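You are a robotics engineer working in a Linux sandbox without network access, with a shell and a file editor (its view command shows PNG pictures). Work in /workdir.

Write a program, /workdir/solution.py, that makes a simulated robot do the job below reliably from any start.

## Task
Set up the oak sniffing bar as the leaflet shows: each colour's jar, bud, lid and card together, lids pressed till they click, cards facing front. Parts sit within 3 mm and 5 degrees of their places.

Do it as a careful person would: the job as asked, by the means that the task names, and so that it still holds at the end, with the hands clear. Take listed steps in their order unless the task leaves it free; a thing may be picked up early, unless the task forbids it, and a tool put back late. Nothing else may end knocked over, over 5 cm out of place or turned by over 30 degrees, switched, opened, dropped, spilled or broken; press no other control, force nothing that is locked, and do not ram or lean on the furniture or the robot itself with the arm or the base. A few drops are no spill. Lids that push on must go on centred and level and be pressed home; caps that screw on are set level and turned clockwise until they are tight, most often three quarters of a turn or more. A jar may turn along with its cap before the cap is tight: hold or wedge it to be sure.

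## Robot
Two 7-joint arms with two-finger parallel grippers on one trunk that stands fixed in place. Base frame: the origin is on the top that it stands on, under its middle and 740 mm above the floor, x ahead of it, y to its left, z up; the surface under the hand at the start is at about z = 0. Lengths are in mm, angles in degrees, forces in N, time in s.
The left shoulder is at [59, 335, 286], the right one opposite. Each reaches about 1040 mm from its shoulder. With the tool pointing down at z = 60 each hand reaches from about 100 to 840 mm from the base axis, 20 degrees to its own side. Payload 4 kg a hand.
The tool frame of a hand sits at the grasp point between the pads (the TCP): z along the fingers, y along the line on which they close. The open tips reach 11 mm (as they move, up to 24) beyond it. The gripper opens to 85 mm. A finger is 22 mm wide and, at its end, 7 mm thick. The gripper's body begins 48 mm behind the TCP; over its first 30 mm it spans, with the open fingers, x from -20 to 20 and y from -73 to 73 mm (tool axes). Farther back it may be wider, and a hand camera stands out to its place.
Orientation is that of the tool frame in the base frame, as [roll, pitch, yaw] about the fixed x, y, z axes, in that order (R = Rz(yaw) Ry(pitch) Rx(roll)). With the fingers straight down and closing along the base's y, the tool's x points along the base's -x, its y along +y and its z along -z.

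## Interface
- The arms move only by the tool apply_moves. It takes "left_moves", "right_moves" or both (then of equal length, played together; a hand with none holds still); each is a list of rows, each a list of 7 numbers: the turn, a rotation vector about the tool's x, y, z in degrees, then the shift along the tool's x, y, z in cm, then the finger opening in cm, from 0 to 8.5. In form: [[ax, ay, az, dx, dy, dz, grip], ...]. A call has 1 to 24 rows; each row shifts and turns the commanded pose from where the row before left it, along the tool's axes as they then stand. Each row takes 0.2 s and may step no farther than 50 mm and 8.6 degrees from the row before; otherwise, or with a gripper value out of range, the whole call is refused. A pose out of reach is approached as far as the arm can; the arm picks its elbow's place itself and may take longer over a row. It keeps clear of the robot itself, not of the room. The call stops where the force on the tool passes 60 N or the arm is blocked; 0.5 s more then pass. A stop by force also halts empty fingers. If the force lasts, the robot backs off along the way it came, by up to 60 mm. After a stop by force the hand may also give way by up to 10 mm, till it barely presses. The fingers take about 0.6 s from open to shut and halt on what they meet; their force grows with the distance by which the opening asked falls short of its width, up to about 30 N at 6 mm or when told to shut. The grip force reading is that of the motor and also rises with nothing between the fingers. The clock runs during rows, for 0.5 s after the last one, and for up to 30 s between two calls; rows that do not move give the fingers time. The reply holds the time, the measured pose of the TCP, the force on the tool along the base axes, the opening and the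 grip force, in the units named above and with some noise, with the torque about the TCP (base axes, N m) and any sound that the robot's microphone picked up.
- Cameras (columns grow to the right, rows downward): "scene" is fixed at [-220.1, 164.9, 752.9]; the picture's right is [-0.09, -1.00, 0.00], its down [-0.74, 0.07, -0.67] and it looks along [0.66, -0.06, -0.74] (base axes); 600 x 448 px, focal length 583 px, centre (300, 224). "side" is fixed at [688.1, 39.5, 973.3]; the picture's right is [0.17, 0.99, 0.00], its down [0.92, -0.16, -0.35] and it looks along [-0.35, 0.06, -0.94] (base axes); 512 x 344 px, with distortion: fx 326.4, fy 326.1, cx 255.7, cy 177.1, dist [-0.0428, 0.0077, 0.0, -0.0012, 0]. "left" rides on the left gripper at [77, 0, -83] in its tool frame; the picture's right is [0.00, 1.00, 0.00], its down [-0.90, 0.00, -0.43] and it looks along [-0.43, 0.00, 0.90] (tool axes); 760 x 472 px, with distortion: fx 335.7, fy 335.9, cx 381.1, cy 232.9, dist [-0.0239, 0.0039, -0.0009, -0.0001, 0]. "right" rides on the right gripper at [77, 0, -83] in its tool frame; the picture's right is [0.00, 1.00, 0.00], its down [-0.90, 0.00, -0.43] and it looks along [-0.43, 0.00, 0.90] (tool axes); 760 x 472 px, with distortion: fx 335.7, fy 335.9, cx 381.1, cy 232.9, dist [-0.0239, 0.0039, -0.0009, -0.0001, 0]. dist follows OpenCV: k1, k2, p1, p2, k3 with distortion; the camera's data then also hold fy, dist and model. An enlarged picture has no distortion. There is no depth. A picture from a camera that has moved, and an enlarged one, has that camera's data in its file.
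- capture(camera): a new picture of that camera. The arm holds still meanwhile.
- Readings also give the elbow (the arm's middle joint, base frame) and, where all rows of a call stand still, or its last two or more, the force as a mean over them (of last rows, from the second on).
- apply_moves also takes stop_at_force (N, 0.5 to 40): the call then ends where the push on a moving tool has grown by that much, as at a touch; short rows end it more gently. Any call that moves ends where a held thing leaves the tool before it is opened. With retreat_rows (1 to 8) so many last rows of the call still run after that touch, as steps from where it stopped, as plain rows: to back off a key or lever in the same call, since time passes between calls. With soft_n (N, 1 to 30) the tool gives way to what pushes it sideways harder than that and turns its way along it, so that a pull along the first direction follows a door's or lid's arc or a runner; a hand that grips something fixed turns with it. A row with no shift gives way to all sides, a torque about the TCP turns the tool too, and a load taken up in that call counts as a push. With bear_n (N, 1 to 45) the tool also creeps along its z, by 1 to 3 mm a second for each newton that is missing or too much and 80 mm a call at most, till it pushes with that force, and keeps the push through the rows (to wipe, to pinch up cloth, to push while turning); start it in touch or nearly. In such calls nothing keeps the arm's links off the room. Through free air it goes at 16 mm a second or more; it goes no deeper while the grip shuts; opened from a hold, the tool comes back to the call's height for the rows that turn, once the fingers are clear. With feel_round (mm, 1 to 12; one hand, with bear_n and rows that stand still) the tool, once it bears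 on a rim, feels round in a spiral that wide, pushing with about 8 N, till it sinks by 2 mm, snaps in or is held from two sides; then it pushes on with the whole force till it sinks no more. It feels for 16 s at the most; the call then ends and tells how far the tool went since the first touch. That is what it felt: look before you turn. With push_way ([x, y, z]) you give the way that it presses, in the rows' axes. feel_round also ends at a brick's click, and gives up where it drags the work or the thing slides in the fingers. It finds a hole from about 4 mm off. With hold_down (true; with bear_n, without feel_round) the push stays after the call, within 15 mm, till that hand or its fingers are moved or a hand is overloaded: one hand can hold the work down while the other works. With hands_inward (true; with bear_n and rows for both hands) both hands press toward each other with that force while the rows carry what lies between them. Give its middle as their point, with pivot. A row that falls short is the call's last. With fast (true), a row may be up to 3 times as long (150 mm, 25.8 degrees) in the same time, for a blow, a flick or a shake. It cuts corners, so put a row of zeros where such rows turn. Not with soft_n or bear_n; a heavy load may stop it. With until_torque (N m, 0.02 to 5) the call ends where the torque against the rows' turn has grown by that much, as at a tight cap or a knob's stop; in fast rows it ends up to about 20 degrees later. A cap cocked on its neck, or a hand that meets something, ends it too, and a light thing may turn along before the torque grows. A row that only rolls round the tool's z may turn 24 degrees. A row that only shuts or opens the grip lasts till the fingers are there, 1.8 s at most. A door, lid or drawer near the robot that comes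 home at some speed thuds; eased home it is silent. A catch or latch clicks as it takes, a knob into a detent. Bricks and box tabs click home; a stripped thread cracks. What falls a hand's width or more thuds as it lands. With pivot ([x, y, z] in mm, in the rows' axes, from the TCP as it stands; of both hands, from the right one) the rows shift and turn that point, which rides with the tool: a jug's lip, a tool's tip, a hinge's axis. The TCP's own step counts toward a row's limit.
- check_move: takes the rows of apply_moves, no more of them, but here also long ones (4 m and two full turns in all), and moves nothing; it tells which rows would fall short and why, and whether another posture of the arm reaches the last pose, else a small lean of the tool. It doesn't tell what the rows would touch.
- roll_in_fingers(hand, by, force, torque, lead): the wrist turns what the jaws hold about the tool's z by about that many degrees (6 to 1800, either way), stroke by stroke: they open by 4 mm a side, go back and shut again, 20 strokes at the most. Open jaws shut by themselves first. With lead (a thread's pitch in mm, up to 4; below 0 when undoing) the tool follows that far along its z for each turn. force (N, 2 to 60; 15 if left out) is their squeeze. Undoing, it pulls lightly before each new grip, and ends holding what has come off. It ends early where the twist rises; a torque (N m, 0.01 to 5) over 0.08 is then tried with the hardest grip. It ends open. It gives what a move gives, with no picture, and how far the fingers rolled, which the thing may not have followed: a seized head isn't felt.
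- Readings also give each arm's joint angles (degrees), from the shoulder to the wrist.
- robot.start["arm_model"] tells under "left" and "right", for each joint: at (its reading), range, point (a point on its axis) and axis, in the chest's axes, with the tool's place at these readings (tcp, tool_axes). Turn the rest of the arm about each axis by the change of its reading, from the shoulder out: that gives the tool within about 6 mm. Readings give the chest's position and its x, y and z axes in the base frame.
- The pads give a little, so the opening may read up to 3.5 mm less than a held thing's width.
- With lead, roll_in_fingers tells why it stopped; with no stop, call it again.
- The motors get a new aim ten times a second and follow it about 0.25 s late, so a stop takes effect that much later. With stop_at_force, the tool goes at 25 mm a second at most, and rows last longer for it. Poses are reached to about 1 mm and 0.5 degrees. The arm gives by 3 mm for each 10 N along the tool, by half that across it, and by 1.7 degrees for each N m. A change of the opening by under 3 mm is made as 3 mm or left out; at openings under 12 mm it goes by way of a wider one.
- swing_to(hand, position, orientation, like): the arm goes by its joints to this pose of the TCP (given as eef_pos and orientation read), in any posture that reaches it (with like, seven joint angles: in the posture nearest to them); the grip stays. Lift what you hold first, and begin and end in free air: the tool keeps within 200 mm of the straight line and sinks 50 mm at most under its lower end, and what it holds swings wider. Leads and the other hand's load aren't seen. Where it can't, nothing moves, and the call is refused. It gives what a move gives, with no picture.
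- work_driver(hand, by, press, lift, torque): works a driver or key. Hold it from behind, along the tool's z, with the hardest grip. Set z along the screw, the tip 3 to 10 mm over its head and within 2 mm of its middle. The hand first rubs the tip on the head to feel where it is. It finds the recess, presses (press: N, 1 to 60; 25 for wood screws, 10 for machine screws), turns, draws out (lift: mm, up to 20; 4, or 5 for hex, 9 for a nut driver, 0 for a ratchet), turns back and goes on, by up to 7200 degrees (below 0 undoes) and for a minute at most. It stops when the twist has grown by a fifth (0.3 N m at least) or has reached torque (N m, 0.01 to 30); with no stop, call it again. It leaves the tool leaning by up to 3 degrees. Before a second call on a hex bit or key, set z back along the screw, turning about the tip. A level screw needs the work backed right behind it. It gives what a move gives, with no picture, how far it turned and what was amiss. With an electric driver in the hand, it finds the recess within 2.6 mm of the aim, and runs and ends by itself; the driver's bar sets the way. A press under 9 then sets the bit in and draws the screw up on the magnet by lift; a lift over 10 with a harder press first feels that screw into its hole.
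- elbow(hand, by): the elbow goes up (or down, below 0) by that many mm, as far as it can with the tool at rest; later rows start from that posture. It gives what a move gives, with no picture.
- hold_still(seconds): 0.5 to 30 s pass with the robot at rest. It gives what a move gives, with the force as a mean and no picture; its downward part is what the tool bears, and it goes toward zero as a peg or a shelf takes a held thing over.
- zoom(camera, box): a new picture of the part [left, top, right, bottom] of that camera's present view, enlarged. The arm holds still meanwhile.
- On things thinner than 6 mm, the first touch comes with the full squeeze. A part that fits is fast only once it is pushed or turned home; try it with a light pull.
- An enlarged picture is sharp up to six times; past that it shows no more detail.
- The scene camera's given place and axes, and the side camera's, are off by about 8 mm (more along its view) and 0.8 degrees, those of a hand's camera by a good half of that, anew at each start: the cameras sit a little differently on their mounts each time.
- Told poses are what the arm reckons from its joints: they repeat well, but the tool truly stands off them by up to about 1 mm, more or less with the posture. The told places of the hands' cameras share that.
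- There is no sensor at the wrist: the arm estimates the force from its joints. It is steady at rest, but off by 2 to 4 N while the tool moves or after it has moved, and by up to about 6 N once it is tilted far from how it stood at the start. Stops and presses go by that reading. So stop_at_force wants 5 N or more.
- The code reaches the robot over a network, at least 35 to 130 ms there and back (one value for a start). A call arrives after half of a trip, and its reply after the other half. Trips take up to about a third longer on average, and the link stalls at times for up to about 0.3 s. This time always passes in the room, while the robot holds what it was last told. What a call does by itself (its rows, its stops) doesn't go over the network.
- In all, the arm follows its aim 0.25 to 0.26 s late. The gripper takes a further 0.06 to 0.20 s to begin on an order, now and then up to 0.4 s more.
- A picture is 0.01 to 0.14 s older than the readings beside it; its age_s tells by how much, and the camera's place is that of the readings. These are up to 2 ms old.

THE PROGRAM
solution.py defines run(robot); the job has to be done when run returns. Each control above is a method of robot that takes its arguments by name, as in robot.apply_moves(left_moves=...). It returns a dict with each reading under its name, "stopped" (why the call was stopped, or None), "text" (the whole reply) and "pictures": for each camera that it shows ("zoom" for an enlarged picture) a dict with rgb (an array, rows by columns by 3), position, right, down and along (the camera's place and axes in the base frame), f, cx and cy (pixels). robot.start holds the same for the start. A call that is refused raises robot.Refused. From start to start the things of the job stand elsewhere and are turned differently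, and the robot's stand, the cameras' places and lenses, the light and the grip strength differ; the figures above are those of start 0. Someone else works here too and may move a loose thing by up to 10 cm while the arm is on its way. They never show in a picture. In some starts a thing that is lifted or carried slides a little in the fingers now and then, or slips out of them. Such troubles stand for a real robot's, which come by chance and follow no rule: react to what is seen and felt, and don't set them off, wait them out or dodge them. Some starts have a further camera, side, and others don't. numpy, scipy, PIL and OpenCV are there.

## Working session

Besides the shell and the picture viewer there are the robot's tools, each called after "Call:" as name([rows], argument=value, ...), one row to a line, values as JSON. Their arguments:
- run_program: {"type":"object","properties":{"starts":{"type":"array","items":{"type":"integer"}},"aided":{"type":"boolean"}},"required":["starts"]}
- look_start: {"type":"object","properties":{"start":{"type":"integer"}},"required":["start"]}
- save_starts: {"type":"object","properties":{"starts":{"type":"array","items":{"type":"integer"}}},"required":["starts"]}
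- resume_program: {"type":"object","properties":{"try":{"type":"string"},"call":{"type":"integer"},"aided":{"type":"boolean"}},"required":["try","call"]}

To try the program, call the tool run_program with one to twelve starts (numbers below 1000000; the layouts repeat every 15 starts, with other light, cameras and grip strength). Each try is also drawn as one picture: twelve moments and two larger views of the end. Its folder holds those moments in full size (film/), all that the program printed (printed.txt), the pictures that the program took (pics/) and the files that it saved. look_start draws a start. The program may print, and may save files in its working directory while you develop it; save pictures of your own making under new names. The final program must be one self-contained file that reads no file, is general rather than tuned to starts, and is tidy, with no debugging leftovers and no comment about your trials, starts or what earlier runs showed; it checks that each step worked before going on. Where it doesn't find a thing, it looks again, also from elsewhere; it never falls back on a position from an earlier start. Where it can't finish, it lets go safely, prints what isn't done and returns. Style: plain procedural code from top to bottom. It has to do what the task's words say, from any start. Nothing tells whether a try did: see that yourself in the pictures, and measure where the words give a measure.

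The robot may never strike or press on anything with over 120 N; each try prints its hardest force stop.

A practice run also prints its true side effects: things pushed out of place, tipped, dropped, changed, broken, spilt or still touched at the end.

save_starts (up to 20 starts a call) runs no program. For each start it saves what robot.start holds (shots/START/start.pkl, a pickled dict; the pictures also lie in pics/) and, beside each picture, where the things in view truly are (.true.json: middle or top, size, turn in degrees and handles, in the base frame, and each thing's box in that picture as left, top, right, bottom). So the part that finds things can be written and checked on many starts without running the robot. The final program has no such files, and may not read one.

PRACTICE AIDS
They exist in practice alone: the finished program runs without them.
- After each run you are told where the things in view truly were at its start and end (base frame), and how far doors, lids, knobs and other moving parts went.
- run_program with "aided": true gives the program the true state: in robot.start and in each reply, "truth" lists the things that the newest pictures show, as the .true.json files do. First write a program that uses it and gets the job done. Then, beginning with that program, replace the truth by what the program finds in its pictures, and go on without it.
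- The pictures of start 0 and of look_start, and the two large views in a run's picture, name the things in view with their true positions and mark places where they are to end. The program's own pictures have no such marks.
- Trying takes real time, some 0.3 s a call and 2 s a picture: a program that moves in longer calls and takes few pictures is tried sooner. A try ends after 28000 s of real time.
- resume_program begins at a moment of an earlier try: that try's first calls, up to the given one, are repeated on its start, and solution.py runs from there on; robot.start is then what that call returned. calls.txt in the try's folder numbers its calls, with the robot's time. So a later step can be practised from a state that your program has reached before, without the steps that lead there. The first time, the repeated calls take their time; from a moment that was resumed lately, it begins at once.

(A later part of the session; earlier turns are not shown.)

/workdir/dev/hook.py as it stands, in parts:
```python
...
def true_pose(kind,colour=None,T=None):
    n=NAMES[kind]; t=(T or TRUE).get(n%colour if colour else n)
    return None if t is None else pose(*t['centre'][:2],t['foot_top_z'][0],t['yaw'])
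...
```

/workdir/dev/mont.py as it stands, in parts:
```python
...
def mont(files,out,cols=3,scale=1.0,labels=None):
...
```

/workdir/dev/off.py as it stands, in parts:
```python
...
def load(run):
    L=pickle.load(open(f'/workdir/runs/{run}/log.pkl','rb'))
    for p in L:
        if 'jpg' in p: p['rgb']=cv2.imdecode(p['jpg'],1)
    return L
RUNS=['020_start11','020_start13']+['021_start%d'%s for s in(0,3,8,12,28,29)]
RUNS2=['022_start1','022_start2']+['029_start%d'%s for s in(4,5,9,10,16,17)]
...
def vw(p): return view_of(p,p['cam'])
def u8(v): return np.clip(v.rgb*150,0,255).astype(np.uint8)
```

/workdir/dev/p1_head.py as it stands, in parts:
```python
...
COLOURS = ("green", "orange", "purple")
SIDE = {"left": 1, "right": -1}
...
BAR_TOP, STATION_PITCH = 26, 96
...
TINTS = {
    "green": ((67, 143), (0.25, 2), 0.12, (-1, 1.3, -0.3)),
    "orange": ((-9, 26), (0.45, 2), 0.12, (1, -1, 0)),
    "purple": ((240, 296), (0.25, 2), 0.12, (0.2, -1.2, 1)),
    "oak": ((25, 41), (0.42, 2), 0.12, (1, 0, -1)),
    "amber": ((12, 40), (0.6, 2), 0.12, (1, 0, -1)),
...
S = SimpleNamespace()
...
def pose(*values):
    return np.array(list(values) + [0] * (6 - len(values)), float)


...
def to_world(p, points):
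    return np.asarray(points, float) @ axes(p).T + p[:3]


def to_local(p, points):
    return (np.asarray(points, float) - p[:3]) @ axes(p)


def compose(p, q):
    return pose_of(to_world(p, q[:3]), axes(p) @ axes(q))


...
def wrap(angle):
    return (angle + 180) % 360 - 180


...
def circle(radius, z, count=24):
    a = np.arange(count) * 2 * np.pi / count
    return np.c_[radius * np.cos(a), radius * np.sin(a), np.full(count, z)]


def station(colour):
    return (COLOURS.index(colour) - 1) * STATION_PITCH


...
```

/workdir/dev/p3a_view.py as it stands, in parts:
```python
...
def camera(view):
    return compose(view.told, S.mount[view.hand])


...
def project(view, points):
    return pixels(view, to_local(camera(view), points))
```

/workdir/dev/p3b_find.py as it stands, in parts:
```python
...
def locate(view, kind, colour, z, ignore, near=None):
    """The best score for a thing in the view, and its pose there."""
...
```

```bash
cd /workdir/dev && cat p4_steps.py; echo ------; cat hook.py; echo ------; cat stub.py; echo -----; cat off.py; echo -----; cat mk.sh sub.py restore.py
```

```text
# ---------------------------------------------------------------- the steps

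def grasps(kind, place):
    """Hand poses that hold a thing standing at this place."""
    turns = range(0, 360, 15) if kind in ROUND else (0, 180)
    tips = [pose(0, 0, max(TIP_HEIGHT[kind], 2.5 + 11 * abs(np.sin(np.radians(pitch)))), turn, pitch)
            for pitch in (0, 10, 20, 30, -10) for turn in turns]
    return [compose(compose(place, tip), pose(0, 0, finger_reach(WIDTH[kind]))) for tip in tips]


def holds(hand, kind):
    return abs(reading(hand, "finger_gap") - WIDTH[kind]) < 2.5 and reading(hand, "finger_force") > 0.45


def fetch(kind, colour):
    """Picks a loose part up; tells with which hand."""
    part, (wide, tight) = (kind, colour), OPENINGS[kind]
    hands = [hand for hand in sorted(SIDE, key=lambda hand: hand != S.active)
             if kind in ROUND or polar(hand, seat(*part))[0] > 255]
    for _ in range(5):
        place = S.places[part]
        hand, goal = approach(grasps(kind, place), wide, 90, [part], hands)
        grasp = compose(inverse(goal), place)
        for height in (HEIGHT[kind] - TIP_HEIGHT[kind] + 16, 0):
            S.places[part] = spot(look(hand), kind, colour)
            if np.linalg.norm((S.places[part] - place)[:3]) > 12 or abs(wrap(S.places[part][3] - place[3])) > 12:
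                break
            goal = compose(S.places[part], inverse(grasp))
            settle(hand, raised(goal, height or hand_pose(hand)[2] - goal[2]))
        else:
            break
    else:
        raise Trouble("it does not stay in its place")
    if lower(hand, goal[2], 8) > 3:
        raise Trouble("the fingers met something")
    set_opening(hand, tight)
    if not holds(hand, kind):
        raise Trouble("the grip missed")
    grasp = compose(inverse(hand_pose(hand)), S.places.pop(part))
    S.load[hand] = kind, grasp
    lift(hand, 40)
    return hand


def aim(hand, kind, colour, height):
    """Brings the held part to so much above its seat, by pictures that show both; tells the hand's pose at the seat."""
    for _ in range(4):
        view = look(hand)
        refit_bar(view)
        refit_load(view, kind, colour)
        now, target = compose(hand_pose(hand), S.load[hand][1]), seat(kind, colour)
        if kind in ROUND:
            target[3] = now[3]
        elif kind == "bud":
            target[3] += 180 * round(wrap(now[3] - target[3]) / 180)
        goal = compose(target, inverse(S.load[hand][1]))
        error = raised(target, height) - now
        if np.hypot(*error[:2]) < 0.7 and abs(error[2]) < 3 and abs(wrap(error[3])) < 0.7:
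            break
        settle(hand, raised(goal, height), S.load[hand][1][:3])
    return goal


def put(hand, kind, colour):
    turns = range(0, 360, 15) if kind in ROUND else (0, 180) if kind == "bud" else (0,)
    options = [compose(seat(kind, colour) + pose(0, 0, 0, turn), inverse(S.load[hand][1])) for turn in turns]
    approach(options, WIDTH[kind], ENTRY[kind] + 45, [(other, colour) for other in SEATS], [hand])
    for _ in range(4):
        goal = aim(hand, kind, colour, ENTRY[kind] + 8)
        if kind == "bud":
            short = lower(hand, goal[2] + (22 if colour != "orange" else 27) + 11 * abs(np.sin(np.radians(goal[4]))), 6, 2)
            break
        short = lower(hand, goal[2] - 4, 8, 3) - 4
        if abs(short) > 1.6: print("   short", kind, round(short, 1))
        if short < 3:
            break
        lift(hand, 10)
    else:
        raise Trouble("it does not go in")
    if kind == "card":
        now = hand_pose(hand)
        shift(hand, now + pose(*axes(seat(kind, colour)) @ (0, 1.8, 0.5)))
    set_opening(hand, OPENINGS[kind][0] if kind != "bud" else 24.3 if colour != "orange" else 34)
    if kind == "bud":
        set_opening(hand, 16)
    S.load[hand] = None
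    S.done.add((kind, colour))
    lift(hand, 60)
    placed(look(hand), kind, colour)


def press(colour):
    place = seat("lid", colour)
    options = [place + pose(0, 0, 16 + finger_reach(38), turn) for turn in range(0, 360, 15)]
    hand, goal = approach(options, 38, 30, [(other, colour) for other in SEATS])
    refit_bar(look(hand))
    goal[:2] = seat("lid", colour)[:2]
    settle(hand, raised(goal, 8))
    short = lower(hand, goal[2] - 3, 6, 2) - 3
    for force in (15, 25, 35, 45) if -1.5 < short < 3 else ():
        reply = still(hand, 5, bear_n=force)
        if reply.get("heard"):
            break
    print("   press", round(short, 1), round(hand_pose(hand)[2] - goal[2], 1), reading(hand, "ft_force")[2])
    lift(hand, 50)
    look(hand)


def recover(hand):
    S.load[hand] = None
    look(hand)
    set_opening(hand, max(reading(hand, "finger_gap") + 12, 20))
    lift(hand, 60)


def run(robot):
    S.robot, S.readings, S.active = robot, robot.start, "right"
    S.opening, S.load, S.places, S.done = dict.fromkeys(SIDE, 85), dict.fromkeys(SIDE), {}, set()
    for hand in SIDE:
        lift(hand, 430 - hand_pose(hand)[2], 40)
    for hand in SIDE:
        unwind(hand)
    survey()
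    for hand in ("right", "left"):
        calibrate(hand)
    for kind in SEATS:
        for colour in COLOURS:
            for _ in range(2):
                try:
                    put(fetch(kind, colour), kind, colour)
                    if kind == "lid":
                        press(colour)
                    break
                except Trouble as trouble:
                    print("TROUBLE", kind, colour, trouble)
                    recover(S.active)
                    if (kind, colour) in S.done:
                        break
                    survey()
    park(S.active)
------


import pickle, time
np.set_printoptions(suppress=True,precision=2,linewidth=200)
LOG=[]; TRUE={}; COUNT={}
_command=command
def command(name,**a):
    r=_command(name,**a); COUNT[name]=COUNT.get(name,0)+1; COUNT['n']=COUNT.get('n',0)+1
    for t in r.get('truth') or []: TRUE[t['name']]=t
    if name in('capture','zoom'):
        p=dict(r['pictures'][a['camera'] if name=='capture' else 'zoom']); h=a['camera']
        p.update(cam=h,tag=getattr(S,'tag',''),zoom=name=='zoom',truth=dict(TRUE),n=COUNT['n'],mount=getattr(S,'mount',{}).get(h),places=dict(S.places),done=set(S.done))
        if h in SIDE: p.update(hand=hand_pose(h),gap=reading(h,'finger_gap'),load=S.load[h])
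        p['jpg']=cv2.imencode('.jpg',p.pop('rgb'),[cv2.IMWRITE_JPEG_QUALITY,97,cv2.IMWRITE_JPEG_SAMPLING_FACTOR,cv2.IMWRITE_JPEG_SAMPLING_FACTOR_444])[1]
        LOG.append(p)
    if name=='check_move': S.why=r['text']
    elif r.get('stopped') and ('stop_at_force' not in a or 'left the' in r['stopped']) and (any(S.load.values()) or 'left the' not in r['stopped']): print('  !! stopped',COUNT['n'],r['stopped'][:70])
    if r.get('heard') not in(None,'snap'): print('  heard',COUNT['n'],r['heard'])
    return r
NAMES={'jar':'%s sniffing jar','bud':'%s bud','lid':'%s lens lid','card':'%s name card','bar':'oak jar bar','holder':'card holder','leaflet':'leaflet'}
def true_pose(kind,colour=None,T=None):
    n=NAMES[kind]; t=(T or TRUE).get(n%colour if colour else n)
    return None if t is None else pose(*t['centre'][:2],t['foot_top_z'][0],t['yaw'])
def save_log(): pickle.dump(LOG,open('log.pkl','wb'))
------
LAST={}
def watch():
    for n,t in TRUE.items():
        o=LAST.get(n); held=[l[0] for l in S.load.values() if l]
        if o and (np.linalg.norm(np.subtract(o['centre'],t['centre']))>3.5 or abs(wrap(o['yaw']-t['yaw']))>6) and n!=getattr(S,'cur',''):
            print('  MOVED',COUNT['n'],n,o['centre'],o['yaw'],'->',t['centre'],t['yaw'],t['tilt'])
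        LAST[n]=t
def look(hand):
    import inspect
    S.tag=inspect.stack()[1].function; command('capture',camera=hand); watch(); return SimpleNamespace(hand=hand)
def know():
    for k in('bar','holder','leaflet'):
        if true_pose(k) is not None: S.places[k,None]=true_pose(k)
    for k in SEATS:
        for c in COLOURS:
            if true_pose(k,c) is not None and (k,c) not in S.done: S.places[k,c]=true_pose(k,c)
def survey():
    for h in sorted(SIDE,key=lambda h:h==S.active):
        s=SIDE[h]
        for p in (pose(260,s*170,430,180-s*10),pose(450,s*170,430,0)):
            if travel(h,p): look(h)
            else: print('survey fails',h,p,S.why[:100])
    know()
def calibrate(h):
    bar=S.places['bar',None]
    for z,x,turns in((320,0,(-90,90)),(140,0,(120,0,-120))):
        p=compose(bar,pose(x,-25,z))
        for t in turns:
            p[3]=180+polar(h,p)[1]+t
            if travel(h,p): look(h)
            else: print('cal fails',h,p)
def spot(v,k,c):
    p=true_pose(k,c); o=S.places[k,c]
    if np.linalg.norm((p-o)[:3])>3: print('  SPOT moved',k,c,o,p,TRUE[NAMES[k]%c]['tilt'],'hand',hand_pose(v.hand))
    if k in ROUND: p[3]=o[3]
    S.cur=NAMES[k]%c
    return p
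def refit_bar(v): S.places['bar',None]=true_pose('bar')
def refit_load(v,k,c):
    t=TRUE[NAMES[k]%c]; h=v.hand; g=S.load[h][1]; H=hand_pose(h)
    d=to_local(H,t['centre'])-to_world(g,[0,0,HEIGHT[k]/2])
    if np.abs(d).max()>2.2 or t['tilt']>2:
        print('  SLID',COUNT['n'],k,c,d,'tilt',t['tilt'],'gap',reading(h,'finger_gap')); S.load[h]=k,g+pose(*d)
def placed(v,k,c):
    t=TRUE[NAMES[k]%c]; s=seat(k,c)
    d=to_local(s,t['centre'])-[0,0,HEIGHT[k]/2]; S.cur=''
    if k not in ROUND or abs(d).max()>2: print(k,c[0],d.round(0).astype(int),'y%d'%(wrap(2*(t['yaw']-s[3]))/2),'t%d'%t['tilt'],v.hand[0],COUNT['n'])
_run=run
def run(robot):
    for t in robot.start.get('truth',[]): TRUE[t['name']]=t
    try: _run(robot)
    finally:
        save_log(); print(COUNT,S.readings['clock'])
-----
import sys,glob,pickle; sys.path.insert(0,'/workdir/dev')
from mont import mont
src=''.join(open(f).read() for f in sorted(glob.glob('/workdir/dev/p[1-4]*.py')))+open('/workdir/dev/hook.py').read()
exec(compile(src,'src','exec'))
def load(run):
    L=pickle.load(open(f'/workdir/runs/{run}/log.pkl','rb'))
    for p in L:
        if 'jpg' in p: p['rgb']=cv2.imdecode(p['jpg'],1)
    return L
RUNS=['020_start11','020_start13']+['021_start%d'%s for s in(0,3,8,12,28,29)]
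RUNS2=['022_start1','022_start2']+['029_start%d'%s for s in(4,5,9,10,16,17)]
S.mount={h:pose() for h in SIDE}
def vw(p): return view_of(p,p['cam'])
def u8(v): return np.clip(v.rgb*150,0,255).astype(np.uint8)
-----
cd /workdir; cat dev/p1_head.py dev/p2_move.py dev/p4_steps.py dev/hook.py dev/stub.py > solution.py; python -c "import solution"
def sub(f,a,b):
    f='/workdir/dev/'+f; s=open(f).read(); assert s.count(a)==1,(s.count(a),a); open(f,'w').write(s.replace(a,b))
def restore(robot):
    S.robot,S.readings=robot,robot.start
    S.opening={h:round(reading(h,'finger_gap')) for h in SIDE}; S.load=dict.fromkeys(SIDE); S.places={}; S.done=set()
    S.active=min(SIDE,key=lambda h:abs(hand_pose(h)[1]-50))
    for cam in('scene',S.active): command('capture',camera=cam)
    know()
```

View /workdir/start0/pics/000_scene.png

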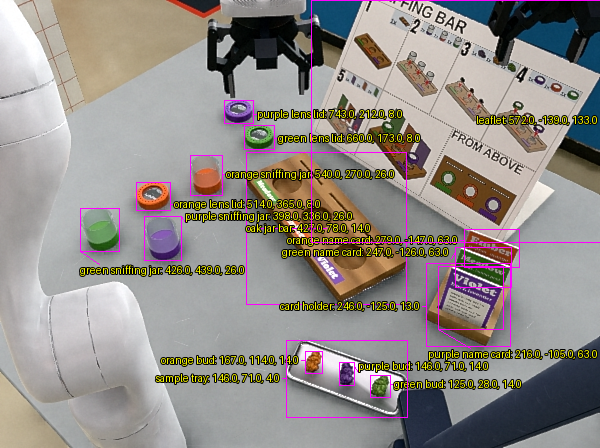

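```bash
cd /workdir && cat dev/mont.py && cat dev/c1.py && python - <<'E'
exec(open('dev/off.py').read())
L=load('029_start4')
for i,p in enumerate(L): print(i,p['n'],p['tag'],p['cam'],p['hand'].round(0),round(p['gap'],1),p['load'] and p['load'][0])
E
```

```text
import sys,numpy as np
from PIL import Image, ImageDraw
def mont(files,out,cols=3,scale=1.0,labels=None):
    ims=[Image.open(f).convert('RGB') if isinstance(f,str) else Image.fromarray(f) for f in files]
    w=int(max(i.width for i in ims)*scale);h=int(max(i.height for i in ims)*scale)
    rows=(len(ims)+cols-1)//cols
    M=Image.new('RGB',(w*cols,h*rows))
    for k,i in enumerate(ims):
        i=i.resize((int(i.width*scale),int(i.height*scale)),Image.LANCZOS)
        d=ImageDraw.Draw(i); d.text((3,3),str(labels[k] if labels else (files[k][-30:] if isinstance(files[k],str) else k)),fill=(255,255,0))
        M.paste(i,((k%cols)*w,(k//cols)*h))
    M.save(out)
if __name__=='__main__':
    mont(sys.argv[4:],sys.argv[1],int(sys.argv[2]),float(sys.argv[3]))
def run(robot):
    S.robot,S.readings=robot,robot.start
    S.opening={h:85 for h in SIDE}; S.load={h:None for h in SIDE}; S.places={}; S.done=set()
    for t in robot.start['truth']: TRUE[t['name']]=t
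    def shot(h,tag): S.tag=tag; command('capture',camera=h)
    def know():
        for k in('bar','holder','leaflet'):
            if true_pose(k) is not None: S.places[k,None]=true_pose(k)
        for k in('jar','lid','bud','card'):
            for c in COLOURS:
                if true_pose(k,c) is not None: S.places[k,c]=true_pose(k,c)
    try:
        for h in SIDE: lift(h,430-hand_pose(h)[2],40)
        for h in SIDE: unwind(h)
        S.active='right'
        for h,s in SIDE.items():
            for p in (pose(260,s*170,430,180-s*10),pose(380,s*250,430,-s*-90+180-180*1),pose(450,s*170,430,0)):
                ok=travel(h,p)
                if ok: shot(h,'survey')
                else: print('survey fails',h,p,S.why)
        know(); bar=S.places['bar',None]
        for h in('right','left'):
            use(h)
            for z,x,turns in((320,0,(-120,0,120)),(140,-60,(120,0,-120)),(140,60,(-120,0,120))):
                p=compose(bar,pose(x,-25,z))
                for t in turns:
                    p[3]=180+polar(h,p)[1]+t
                    if travel(h,p): shot(h,'cal %d %d'%(z,x))
                    else: print('cal fails',h,p,S.why[:150])
        know()
        for kind,z,op in(('jar',42,66),('lid',21,72)):
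            for c in COLOURS:
                P=S.places[kind,c]; n0=COUNT['check_move']; t0=time.process_time()
                opts=[]
                for pitch in(0,10,20,30,-10):
                    for yaw in range(0,360,15):
                        tip=pose(P[0],P[1],z-finger_reach(56)+3+11*abs(np.sin(np.radians(pitch))),yaw,pitch)
                        opts.append(compose(tip,pose(0,0,finger_reach(56))))
                try:
                    h,o=approach(opts,op,100,[(kind,c)]); shot(h,kind+' '+c)
                    print(kind,c,h[0],o[3:5],'room %.0f'%clearance([o],hand_points(op),solids([(kind,c)])),'chk',COUNT['check_move']-n0,'cpu %.0f'%(time.process_time()-t0),'elb',int(reading(h,'elbow')[2]))
                except Trouble as e: print(kind,c,'FAIL',e,S.why[:200])
        for c in COLOURS[:2]:
            P=S.places['bud',c]
            try:
                h,o=approach([compose(pose(P[0],P[1],120,y),pose(77)) for y in range(0,360,30)],40,0,[]); shot(h,'bud '+c)
            except Trouble as e: print('bud FAIL',e)
        P=S.places['holder',None]
        h,o=approach([pose(P[0],P[1],220,y) for y in range(0,360,30)],85,0,[])
        for t in(-135,-45,45,135):
            if travel(h,pose(P[0],P[1],220,180+polar(h,P)[1]+t)): shot(h,'holder')
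            else: print('holder fails',t)
        park(h); print(COUNT,S.readings['clock'])
    finally: save_log()
0 9 survey left [260. 171. 431. 170.   0.   0.] 85.3 None
1 13 survey left [450. 169. 430.  -0.   0.   0.] 85.3 None
2 19 survey right [ 260. -170.  431. -170.    0.    0.] 85.3 None
3 23 survey right [ 450. -171.  429.   -0.    0.    0.] 85.3 None
4 27 calibrate right [ 328. -105.  321.  130.    0.   -0.] 85.3 None
5 31 calibrate right [ 328. -106.  320.  -50.   -0.    0.] 85.3 None
6 34 calibrate right [ 326. -105.  141.  -20.   -0.   -0.] 85.3 None
7 37 calibrate right [ 328. -106.  140. -140.    0.   -0.] 85.3 None
8 40 calibrate right [ 328. -106.  140.  100.    0.    0.] 85.3 None
9 46 calibrate left [ 329. -104.  320.   32.   -0.    0.] 85.3 None
10 50 calibrate left [ 327. -106.  320. -149.    0.    0.] 85.3 None
11 53 calibrate left [ 327. -105.  140. -118.   -0.   -0.] 85.3 None
12 56 calibrate left [ 326. -106.  140.  122.    0.   -0.] 85.3 None
13 59 calibrate left [ 328. -105.  141.    2.    0.   -0.] 85.3 None
14 66 fetch right [ 38. 128. 139.  -5.   0.   0.] 68.0 None
15 72 fetch right [ 40. 129.  89.  -5.   0.  -0.] 68.0 None
16 79 aim right [264. -32. 116. 156.   0.  -0.] 50.0 jar
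17 81 aim right [261. -31.  79. 156.  -0.  -0.] 50.0 jar
18 85 put right [261. -31. 120. 156.   0.  -0.] 68.0 None
19 89 fetch right [195. 111. 135. -53.  -0.  -0.] 68.0 None
20 91 fetch right [195. 110.  88. -53.  -0.  -0.] 68.0 None
21 94 fetch right [ 148.   76.  137. -128.    0.   -0.] 68.0 None
22 96 fetch right [ 147.   77.   88. -128.    0.   -0.] 68.0 None
23 102 aim right [337. -94. 116. -69.   0.   0.] 49.6 jar
24 105 aim right [338. -92.  81. -69.   0.  -0.] 49.6 jar
25 108 aim right [338. -92.  81. -69.   0.   0.] 49.6 jar
26 111 aim right [338. -92.  80. -69.   0.   0.] 49.6 jar
27 115 put right [338. -92. 121. -69.   0.   0.] 68.3 None
28 118 fetch right [109.   1. 136. 172.  -0.   0.] 68.3 None
29 121 fetch right [109.   2.  88. 172.  -0.   0.] 68.3 None
30 127 aim right [ 413. -152.  116. -144.   -0.   -0.] 49.6 jar
31 133 aim right [ 413. -153.   80. -144.    0.   -0.] 49.6 jar
32 139 aim right [ 412. -153.   80. -144.    0.   -0.] 49.6 jar
33 143 put right [ 412. -153.  121. -144.    0.   -0.] 68.3 None
34 146 fetch right [ 457. -449.  124. -141.  -10.    0.] 34.3 None
35 148 fetch right [ 456. -448.   62. -141.  -10.    0.] 34.3 None
36 154 aim right [259. -29. 141. -39. -10.  -0.] 20.7 bud
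37 159 aim right [260. -30. 105. -39. -10.   0.] 20.7 bud
38 164 put right [259. -29. 149. -39. -10.   0.] 15.0 None
39 167 fetch right [ 382. -388.  123. -127.   -0.   -0.] 33.7 None
40 169 fetch right [ 381. -388.   63. -127.   -0.   -0.] 33.7 None
41 175 aim right [339. -92. 143. 141.  -0.   0.] 19.7 bud
42 178 aim right [336. -92. 105. 141.  -0.   0.] 19.7 bud
43 183 put right [336. -92. 152. 141.  -0.   0.] 16.0 None
44 186 fetch right [ 417. -420.  123.   67.    0.    0.] 34.0 None
45 188 fetch right [ 417. -420.   63.   67.    0.    0.] 34.0 None
46 194 aim right [ 414. -152.  142.  141.   -0.   -0.] 20.7 bud
47 197 aim right [ 413. -152.  106.  141.    0.   -0.] 20.7 bud
48 202 put right [ 413. -151.  146.  141.    0.   -1.] 14.3 None
49 206 fetch right [299. 180. 112. -68.   0.  -0.] 72.4 None
50 212 fetch right [298. 180.  52. -68.  -0.   0.] 72.4 None
51 223 aim right [265. -32. 135. -39.   0.  -0.] 56.1 lid
52 227 aim right [264. -32.  97. -39.  -0.  -0.] 56.1 lid
53 231 put right [264. -33. 143. -39.  -0.  -0.] 72.1 None
54 234 press right [264. -31. 129. -39.  -0.   0.] 38.1 None
55 241 press right [264. -32. 151. -39.   0.   0.] 38.4 None
56 244 fetch right [ 129.  158.  112. -165.   -0.    0.] 72.4 None
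57 250 fetch right [ 130.  158.   51. -165.   -0.    0.] 72.4 None
58 261 aim right [ 338.  -93.  133. -159.    0.    0.] 55.8 lid
59 264 aim right [ 337.  -92.   97. -159.   -0.    1.] 55.8 lid
60 268 put right [ 338.  -92.  144. -159.    0.    0.] 72.8 None
61 271 press right [338. -92. 129. 111.   0.   0.] 37.7 None
62 280 press right [338. -93. 145. 111.   0.   0.] 37.7 None
63 283 fetch right [181. 226. 112. 140.   0.   0.] 72.8 None
64 286 fetch right [181. 226.  52. 140.  -0.  -0.] 72.8 None
65 292 aim right [ 412. -152.  135. -144.   -1.   -0.] 55.8 lid
66 295 aim right [ 413. -153.   99. -144.   -0.   -1.] 55.8 lid
67 299 put right [ 412. -152.  145. -144.   -0.   -1.] 72.4 None
68 302 press right [ 412. -153.  129.  111.   -0.    0.] 38.4 None
69 309 press right [ 414. -152.  151.  111.    0.    0.] 38.4 None
70 312 fetch right [ 514. -234.  207.  128.   -0.    0.] 22.4 None
71 314 fetch right [ 514. -233.  160.  128.    0.   -0.] 22.4 None
72 320 aim right [295.   9. 184. 141.  -0.  -0.] 2.7 card
73 323 aim right [294.   8. 145. 141.   0.  -0.] 2.7 card
74 328 put right [296.  10. 187. 141.   0.  -0.] 22.1 None
75 331 fetch right [ 542. -211.  207.  128.   -0.    0.] 22.1 None
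76 333 fetch right [ 545. -209.  160.  128.   -0.    0.] 22.1 None
77 339 aim right [370. -54. 183. 141.   0.  -0.] 2.7 card
78 341 aim right [370. -54. 146. 141.   0.  -0.] 2.7 card
79 346 put right [371. -52. 187. 141.   1.   0.] 22.1 None
80 349 fetch right [ 484. -256.  206.  128.   -0.    0.] 22.1 None
81 351 fetch right [ 486. -255.  159.  128.   -0.    0.] 22.1 None
82 357 aim right [ 443. -114.  182.  140.    0.    0.] 2.7 card
83 363 aim right [ 443. -114.  146.  141.    0.    0.] 2.7 card
84 368 put right [ 443. -113.  188.  141.    0.    0.] 22.1 None
```

```bash
cd /workdir && python - <<'E'
exec(open('dev/off.py').read())
L=load('029_start4')
ids=[4,7,14,15,17,35,37,38,50,52,54,55]
mont([L[i]['rgb'] for i in ids],'dev/m1.png',3,0.8,ids)
ids=[70,71,72,73,74,84]
mont([L[i]['rgb'] for i in ids],'dev/m2.png',3,0.8,ids)
E
```

```text
(no output)
```

View /workdir/dev/m1.png

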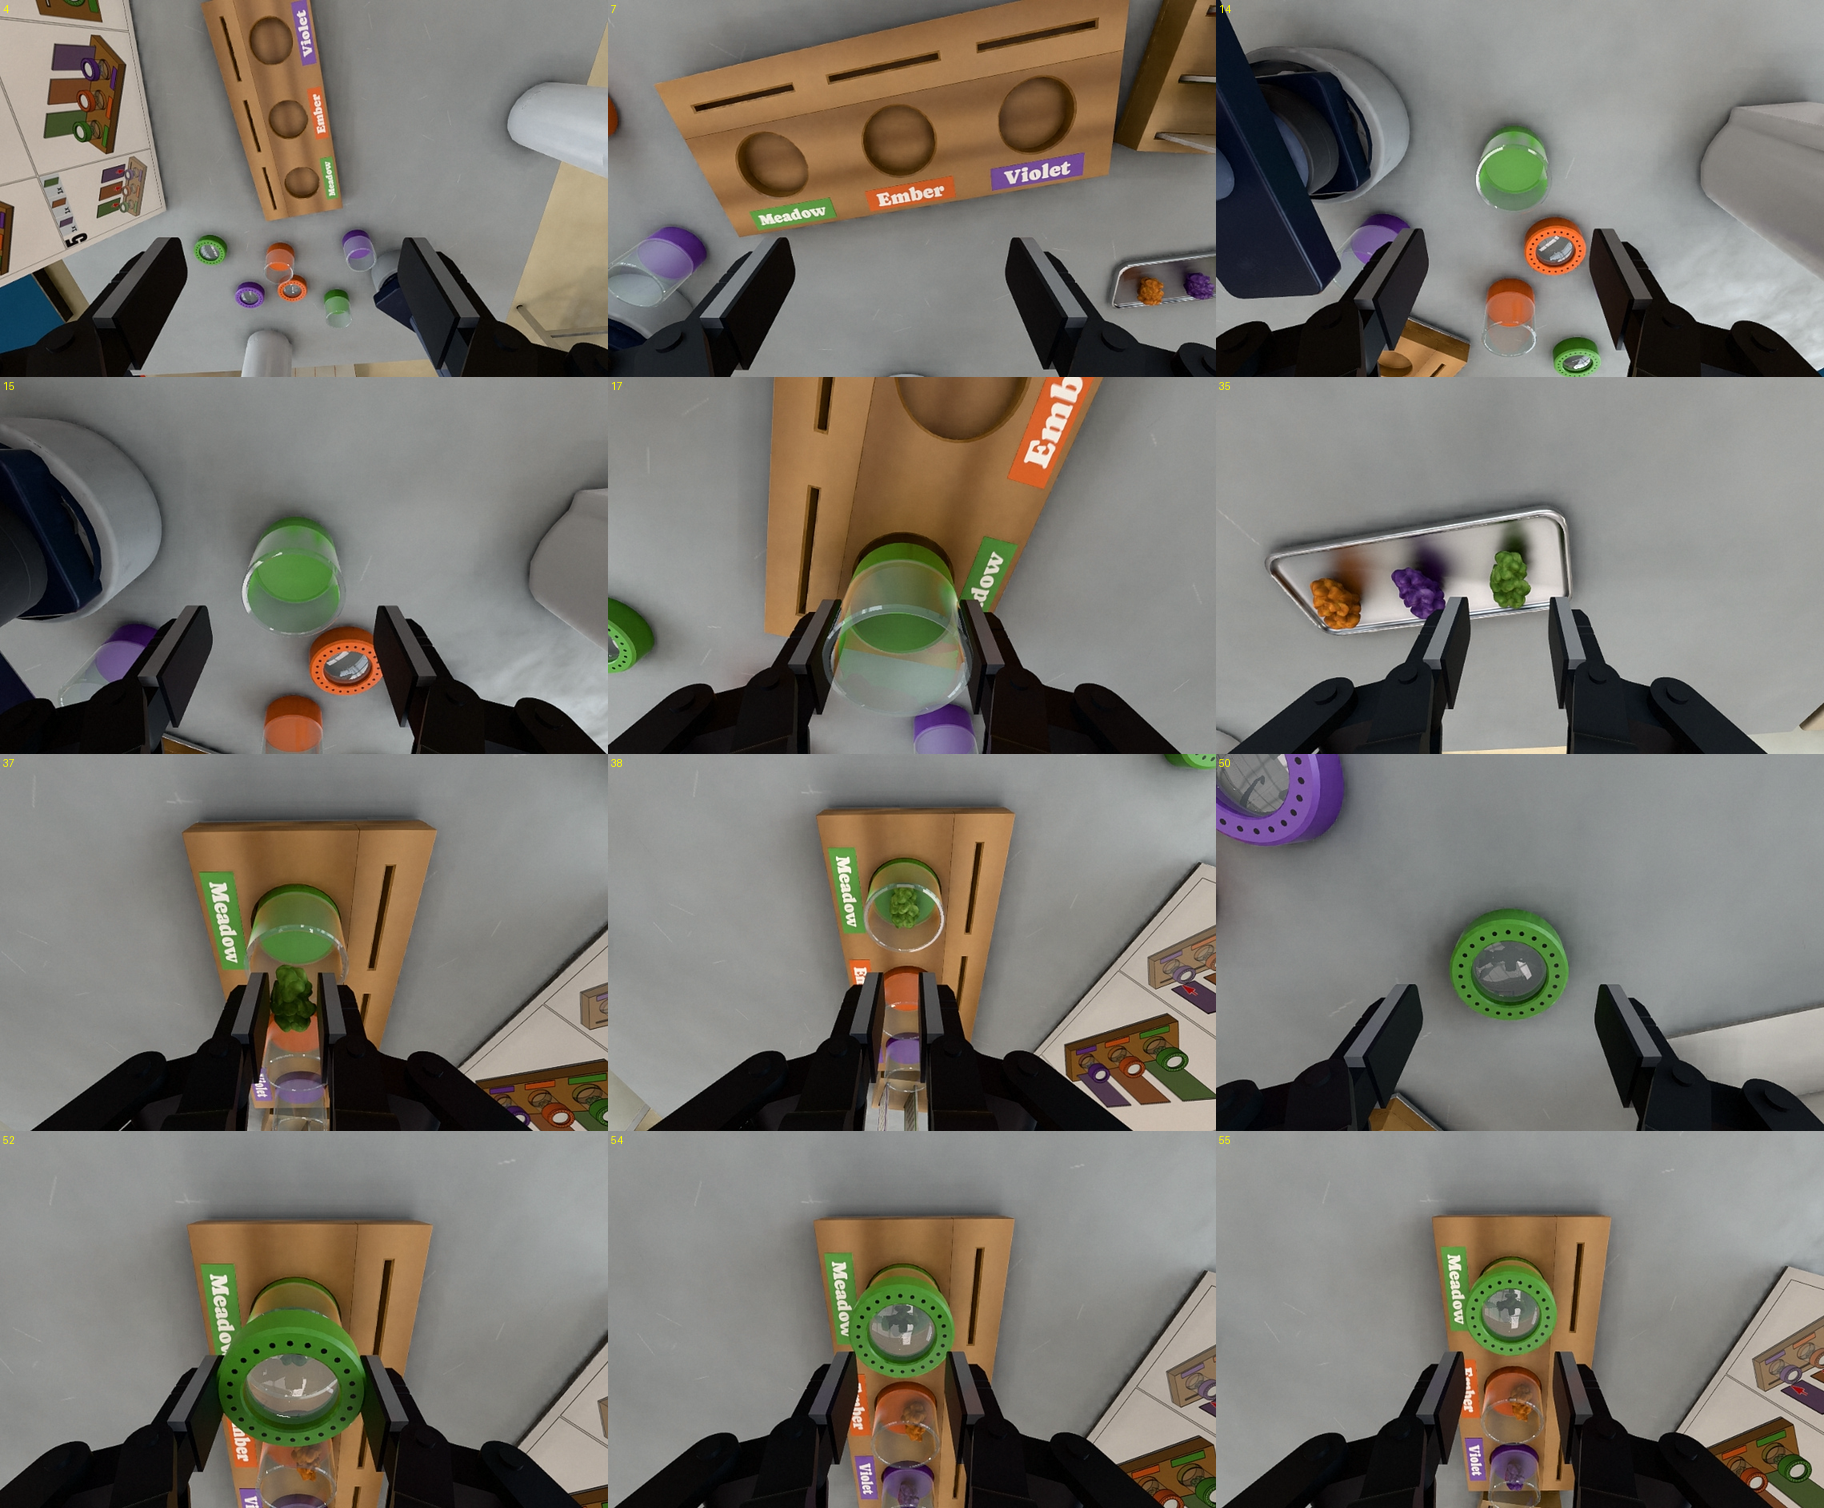

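View /workdir/dev/m2.png

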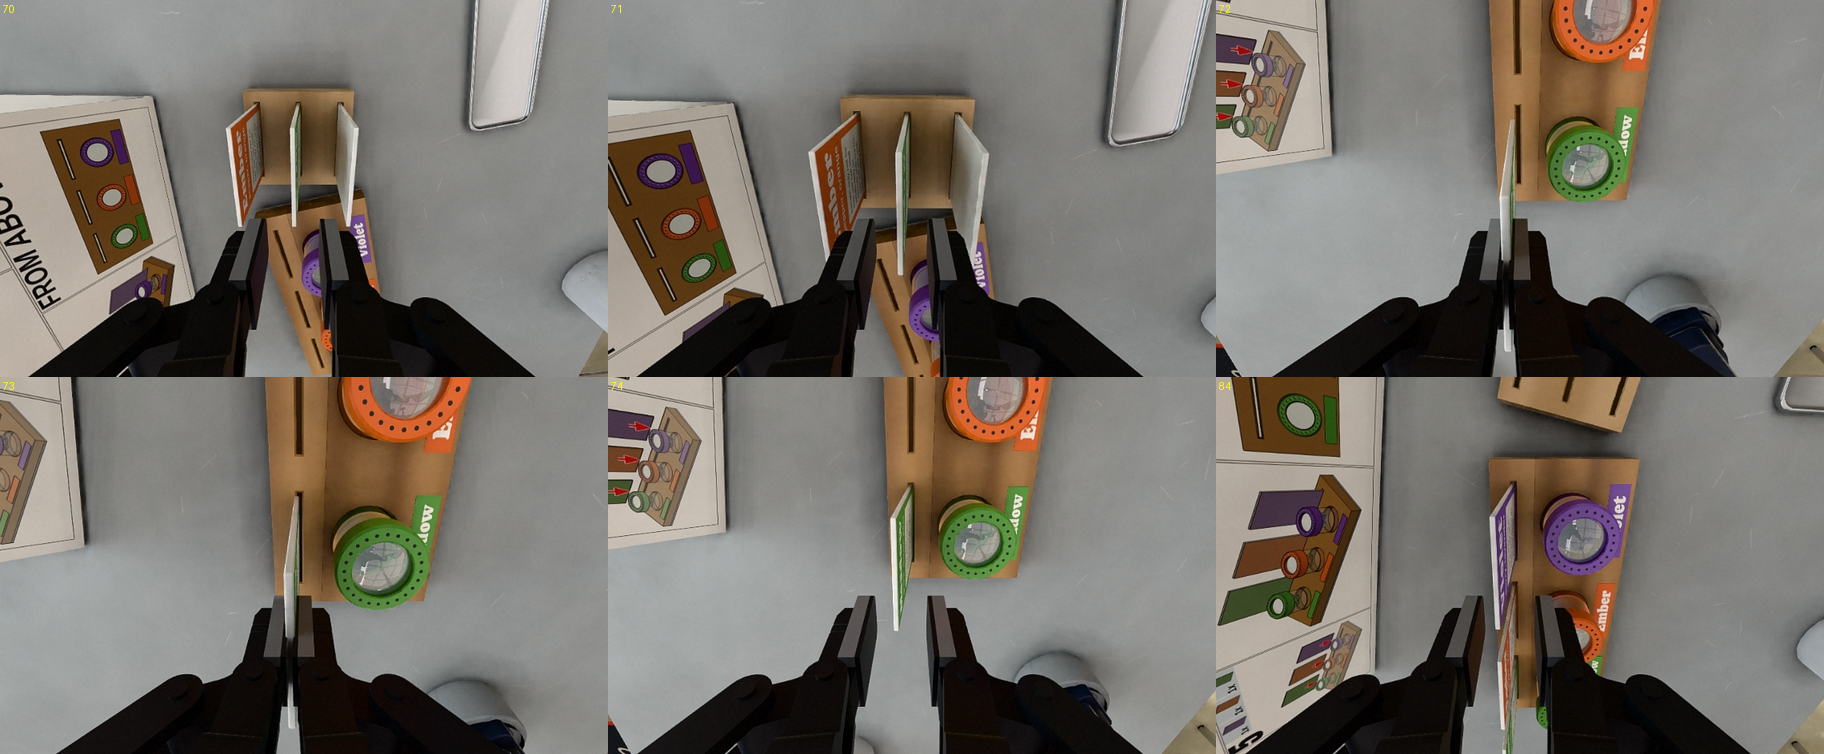

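```bash
cd /workdir && cat > dev/p3c_fit.py <<'E'
# ---------------------------------------------------------------- measuring by edges

def path(corners, step=4):
    """Points along straight lines through the corners."""
    corners = np.array(corners, float)
    pieces = [np.linspace(a, b, int(np.linalg.norm(b - a) / step) + 2)[:-1] for a, b in zip(corners, corners[1:])]
    return np.vstack(pieces + [corners[-1:]])


def sides(x, y, z, half_x, half_y):
    """The four sides of a level rectangle, anticlockwise from its front, without the corners."""
    corners = np.array([(-half_x, -half_y, z), (half_x, -half_y, z), (half_x, half_y, z), (-half_x, half_y, z)]) + (x, y, 0)
    return [path([a + (b - a) / np.linalg.norm(b - a), b + (a - b) / np.linalg.norm(b - a)])
            for a, b in zip(corners, np.roll(corners, -1, 0))]


def arc(radius, z, middle, half):
    a = np.radians(middle + np.linspace(-half, half, int(abs(half) / 3) + 2))
    return np.c_[radius * np.cos(a), radius * np.sin(a), np.full(len(a), z)]


def edges(kind, colour, eye):
    """Lines where a tint ends, seen from a point of the thing's frame; from above, the tint is on their left."""
    near = np.degrees(np.arctan2(eye[1], eye[0]))
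    if kind == "bar":
        hidden = (eye[1] > -62, eye[0] < 150, eye[1] < 62, eye[0] > -150)
        lines = [(side, "oak") for side, free in zip(sides(0, 0, BAR_TOP, 150, 62), hidden) if free]
        return lines + [(side, c) for c in COLOURS for side in sides(station(c), -49, 26.8, 34, 9)]
    wall = np.degrees(np.arccos(min(28 / np.hypot(*eye[:2]), 1))) - 3
    if kind == "jar":
        return [(arc(25, 0, near, wall), colour), (arc(22.5, 20, near + 180, 75), colour)]
    if kind == "lid":
        return [(arc(28, 0, near, wall), colour), (arc(28, 16, near + 180, 175 - wall), colour)]


def trace(view, place, kind, colour, reach):
    """Looks across a thing's edges; tells points of them, where they are seen, the normals there, and their weights."""
    found = []
    offsets = np.arange(-reach - 3, reach + 3.1, 0.5)
    for line, tint in edges(kind, colour, to_local(place, camera(view)[:3])):
        points = (line[1:] + line[:-1]) / 2
        along = np.diff(project(view, to_world(place, line)), axis=0)
        along /= np.linalg.norm(along, axis=1, keepdims=True) + 1e-9
        uv, normals = project(view, to_world(place, points)), along[:, ::-1] * (-1, 1)
        grid = uv[:, None] + offsets[:, None] * normals[:, None]
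        profile = sum(sample(view.rgb, grid + slide * along[:, None]) for slide in (-1, 0, 1)) @ TINTS[tint][3] / 3
        inside = sample(view.tints, grid)[:, :-12, list(TINTS).index(tint)]
        drops = np.maximum(profile[:, :-4] - profile[:, 4:], 0)
        best = (drops[:, 4:-4] * (inside > 0.3) * (1.5 - np.abs(offsets[6:-6]) / reach / 2)).argmax(1)
        rows, window = np.arange(len(uv))[:, None], best[:, None] + np.arange(9)
        peak = np.maximum(drops[rows, window] - drops[rows, window].max(1, keepdims=True) / 2, 1e-9)
        seen = uv + normals * ((peak * offsets[2:-2][window]).sum(1) / peak.sum(1))[:, None]
        weights = np.clip(drops[rows[:, 0], best + 4] / 0.05 - 1, 0, 1) * (inside[rows[:, 0], best] > 0.3)
        weights *= np.all((seen > 8) & (seen < np.array(view.rgb.shape[1::-1]) - 8), axis=1)
        found.append(np.c_[points, seen, normals, weights])
    found = np.vstack(found)
    return np.split(found[found[:, 7] > 0], (3, 5, 7), axis=1)


def sample(picture, uv):
    return cv2.remap(picture, uv.astype(np.float32), None, cv2.INTER_LINEAR)


def fit(views, kind, colour, place, spread, mount_spread=(0,) * 6, reaches=(12, 8, 5, 3, 2)):
    """The pose near a place whose edges agree best with the views, and how many points of them agree.

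    The spreads tell how far the pose, in its own frame, and the camera's mount may be off.
    """
    spreads = np.r_[spread, mount_spread].astype(float)
    scale, mount = np.diag(spreads)[spreads > 0], S.mount[views[0].hand]

    def moved(values):
        change = values @ scale
        S.mount[views[0].hand] = mount + change[6:]
        return compose(place, change[:6])

    def misses(values):
        now = moved(values)
        return np.concatenate([((project(view, to_world(now, points)) - seen) * normals * weights).sum(1)
                               for view, (points, seen, normals, weights) in zip(views, traces)])

    def costs(values):
        miss = misses(values)
        return np.r_[np.sign(miss) * np.sqrt(np.log1p((5 * miss / reach) ** 2)) * 2 / reach, values]

    values = np.zeros(len(scale))
    for reach in reaches:
        traces = [trace(view, moved(values), kind, colour, reach) for view in views]
        values = least_squares(costs, values, ftol=1e-4, max_nfev=20).x
    S.dbg = traces, misses(values)
    return moved(values), np.sum(np.abs(misses(values)) < 0.8)
E
python - <<'E'
exec(open('dev/off.py').read())
import time
for run in RUNS2+RUNS:
    L=load(run); 
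    if run==RUNS2[0]: print(L[5]['truth']['oak jar bar'])
    S.mount={h:pose() for h in SIDE}; S.places={}; S.done=set()
    out=[]
    for h in SIDE:
        C=[p for p in L if p['tag'].startswith('cal') and p['cam']==h]
        V=[vw(p) for p in C]; t0=time.process_time()
        T=true_pose('bar',T=C[0]['truth'])
        b=locate(V[0],'bar',None,0,[])[1]
        b,n=fit(V[:2],'bar',None,b,(10,10,0,3,0,0),(5,5,5,.5,.5,.5),(20,14,10,6,4))
        b,n=fit(V,'bar',None,b,(10,10,0,3,0,0),(5,5,5,.5,.5,.5),(20,14,10,6,4,2))
        m=S.dbg[1]
        print(run,h[0],len(V),'mount',S.mount[h],'bar',(b-T)[[0,1]],round(wrap(b[3]-T[3]),2),n,len(m),'mad %.2f'%np.median(abs(m)),'%.1fs'%(time.process_time()-t0))
E
```

```text
{'name': 'oak jar bar', 'centre': [340.0, -18.0, 14.0], 'size': [300.0, 124.0, 27.0], 'yaw': -20.0, 'tilt': 0, 'foot_top_z': [0.0, 27.0]}
022_start1 l 5 mount [ 2.86  1.81  8.47 -0.74  0.79 -0.33] bar [0.6  1.14] 2.17 1395 1417 mad 0.18 1.3s
022_start1 r 5 mount [ 1.74 -1.74  4.89 -0.71 -0.18  0.09] bar [0.47 0.62] 0.66 1430 1452 mad 0.15 1.2s
022_start2 l 5 mount [-1.23 -1.07 -1.47 -0.19 -0.38 -0.3 ] bar [-0.11  1.11] -0.04 1364 1379 mad 0.10 1.1s
022_start2 r 5 mount [ 4.43  3.54  4.59 -0.19  0.4   0.15] bar [-0.99  0.72] 0.22 1381 1408 mad 0.15 1.2s
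029_start4 l 5 mount [-0.07  2.71 -3.47  0.23  0.12 -0.6 ] bar [ 0.42 -0.77] 0.56 1351 1376 mad 0.12 1.2s
029_start4 r 5 mount [ 5.95  1.89 15.14  1.24 -0.26  0.5 ] bar [ 0.44 -0.3 ] -0.91 1014 1380 mad 0.24 1.3s
029_start5 l 5 mount [ 1.72 -1.39  5.98 -0.44  0.1  -0.19] bar [-0.46  1.03] 0.91 1370 1396 mad 0.13 1.1s
029_start5 r 5 mount [ 3.33  1.1   8.21  0.47 -0.13 -0.64] bar [-0.48  0.11] -0.36 1338 1391 mad 0.18 1.1s
029_start9 l 5 mount [-0.86 -2.2   5.72 -1.27  0.7  -0.2 ] bar [-1.96  0.11] 1.63 1386 1413 mad 0.14 1.2s
029_start9 r 5 mount [ 1.59 -4.17 -1.65 -0.66  0.84 -0.47] bar [-1.42 -0.05] 1.3 1313 1348 mad 0.17 1.2s
029_start10 l 5 mount [ 2.62 -2.41  5.45  2.14 -0.96 -0.5 ] bar [ 2.13 -1.71] -1.42 1398 1431 mad 0.20 1.2s
029_start10 r 5 mount [-2.62  2.53 -2.84 -0.98  0.78 -0.3 ] bar [1.4  0.32] 0.96 1321 1420 mad 0.20 1.2s
029_start16 l 5 mount [-1.57 -1.59 -4.7  -0.62  0.34 -0.56] bar [-0.9   0.28] 0.67 1420 1434 mad 0.14 1.2s
029_start16 r 5 mount [ 2.15 -3.61  2.52  1.22 -0.97  0.28] bar [ 0.92 -0.6 ] -1.19 1408 1456 mad 0.21 1.2s
029_start17 l 5 mount [ 1.24  2.8  -7.7   0.13  0.51  0.02] bar [ 1.87 -0.5 ] 0.02 1361 1378 mad 0.16 1.1s
029_start17 r 5 mount [-1.35 -1.55  2.84  0.71 -0.2  -0.04] bar [0.85 0.13] -1.01 1432 1438 mad 0.10 1.2s
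020_start11 l 9 mount [1.09 0.69 2.38 0.06 0.25 0.17] bar [-0.15 -0.71] -0.21 2463 2489 mad 0.15 1.7s
020_start11 r 3 mount [-3.22 -4.18 -5.02 -0.2   0.2   0.06] bar [-1.04  0.38] -0.04 781 783 mad 0.07 0.6s
020_start13 l 9 mount [-2.39  4.46 -6.87 -0.46 -0.1  -0.16] bar [-1.64 -0.64] -0.38 2479 2521 mad 0.16 1.7s
020_start13 r 3 mount [ 3.37  2.18  0.48 -0.38  0.42 -0.3 ] bar [-4.43  3.29] 0.44 765 771 mad 0.09 0.6s
021_start0 l 9 mount [ 6.98 -0.9  -1.29  0.26 -0.34 -0.16] bar [ 0.87 -0.14] -0.15 2421 2441 mad 0.11 1.7s
021_start0 r 9 mount [-1.73 -0.5  -6.09  0.27  0.1   0.12] bar [-0.09  0.18] -0.11 2466 2494 mad 0.11 1.6s
021_start3 l 9 mount [ 0.47 -1.39  0.09 -0.16  0.1  -0.12] bar [ 1.39 -0.61] 0.39 2307 2471 mad 0.22 1.8s
021_start3 r 9 mount [-0.81  1.41  5.54 -0.13  0.29 -0.1 ] bar [-0.01 -0.57] 0.44 2407 2431 mad 0.14 1.7s
021_start8 l 9 mount [ 0.76 -2.16  0.81  0.4   0.17  0.03] bar [-1.23 -0.77] 0.17 2491 2537 mad 0.16 1.7s
021_start8 r 9 mount [ 4.68 -2.13 -7.89 -0.37  0.37 -0.29] bar [-0.36 -0.56] 0.23 2440 2472 mad 0.11 1.7s
021_start12 l 9 mount [-1.86 -6.15  3.09  0.12 -0.11 -0.34] bar [-0.87 -0.03] -0.33 2446 2533 mad 0.25 1.7s
021_start12 r 9 mount [-5.01 -0.81 -2.93  0.07 -0.07 -0.04] bar [-0.35  0.28] -0.29 2453 2527 mad 0.18 1.7s
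021_start28 l 9 mount [-1.35  2.31  1.03  0.31 -0.31 -0.26] bar [0.24 1.02] -0.42 2436 2491 mad 0.16 1.8s
021_start28 r 9 mount [-2.97  3.9   4.03  0.12 -0.06  0.1 ] bar [-0.67 -0.7 ] -0.5 2434 2530 mad 0.26 1.8s
021_start29 l 9 mount [ 7.73  2.54 -4.75 -0.09  0.19 -0.14] bar [0.36 0.19] -0.11 2575 2601 mad 0.14 1.7s
021_start29 r 9 mount [ 1.69 -2.46  0.54 -0.17  0.09  0.01] bar [-0.75 -0.74] -0.23 2484 2532 mad 0.17 1.7s
```

```bash
cd /workdir && cat >> dev/off.py <<'E'
def draw(v,place,kind,colour,reach=3,zoom=3,box=None,extra=()):
    im=cv2.resize(u8(v),None,fx=zoom,fy=zoom,interpolation=cv2.INTER_CUBIC)
    allp=[]
    for e in edges(kind,colour,to_local(place,camera(v)[:3])):
        uv=(project(v,to_world(place,e[0]))+.5)*zoom-.5; allp.append(uv)
        for q in uv.clip(-9999,9999): cv2.circle(im,tuple(int(round(x)) for x in q),1,(0,255,255),-1)
    pts,seen,nrm,w=trace(v,place,kind,colour,reach)
    for q in (seen+.5)*zoom-.5: cv2.circle(im,tuple(int(round(x)) for x in q),1,(255,0,0),-1)
    if box:
        c=np.vstack(allp); c=((c.min(0)+c.max(0))/2); 
        im=cv2.getRectSubPix(im,(box[0]*zoom,box[1]*zoom),tuple(float(x) for x in c))
    return im
E
python - <<'E'
exec(open('dev/off.py').read())
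L=load('029_start4'); S.places={}; S.done=set(); h='right'
C=[p for p in L if p['tag'].startswith('cal') and p['cam']==h]
V=[vw(p) for p in C]
T=true_pose('bar',T=C[0]['truth'])
b=locate(V[0],'bar',None,0,[])[1]; print(b-T)
b,n=fit(V[:2],'bar',None,b,(10,10,0,3,0,0),(5,5,5,.5,.5,.5),(20,14,10,6,4)); print(b-T,S.mount[h],n)
b,n=fit(V,'bar',None,b,(10,10,0,3,0,0),(5,5,5,.5,.5,.5),(20,14,10,6,4,2)); print(b-T,S.mount[h],n)
mont([draw(v,b,'bar',None,5,2) for v in V[1:]],'dev/m1.png',2,0.6)
E
```

```text
[  2.02   4.11   0.   360.     0.     0.  ]
[ 0.21 -1.14  0.    0.3   0.    0.  ] [ 4.4  -0.   14.62  0.12  0.36  0.22] 575
[ 0.44 -0.3   0.   -0.91  0.    0.  ] [ 5.95  1.89 15.14  1.24 -0.26  0.5 ] 1014
```

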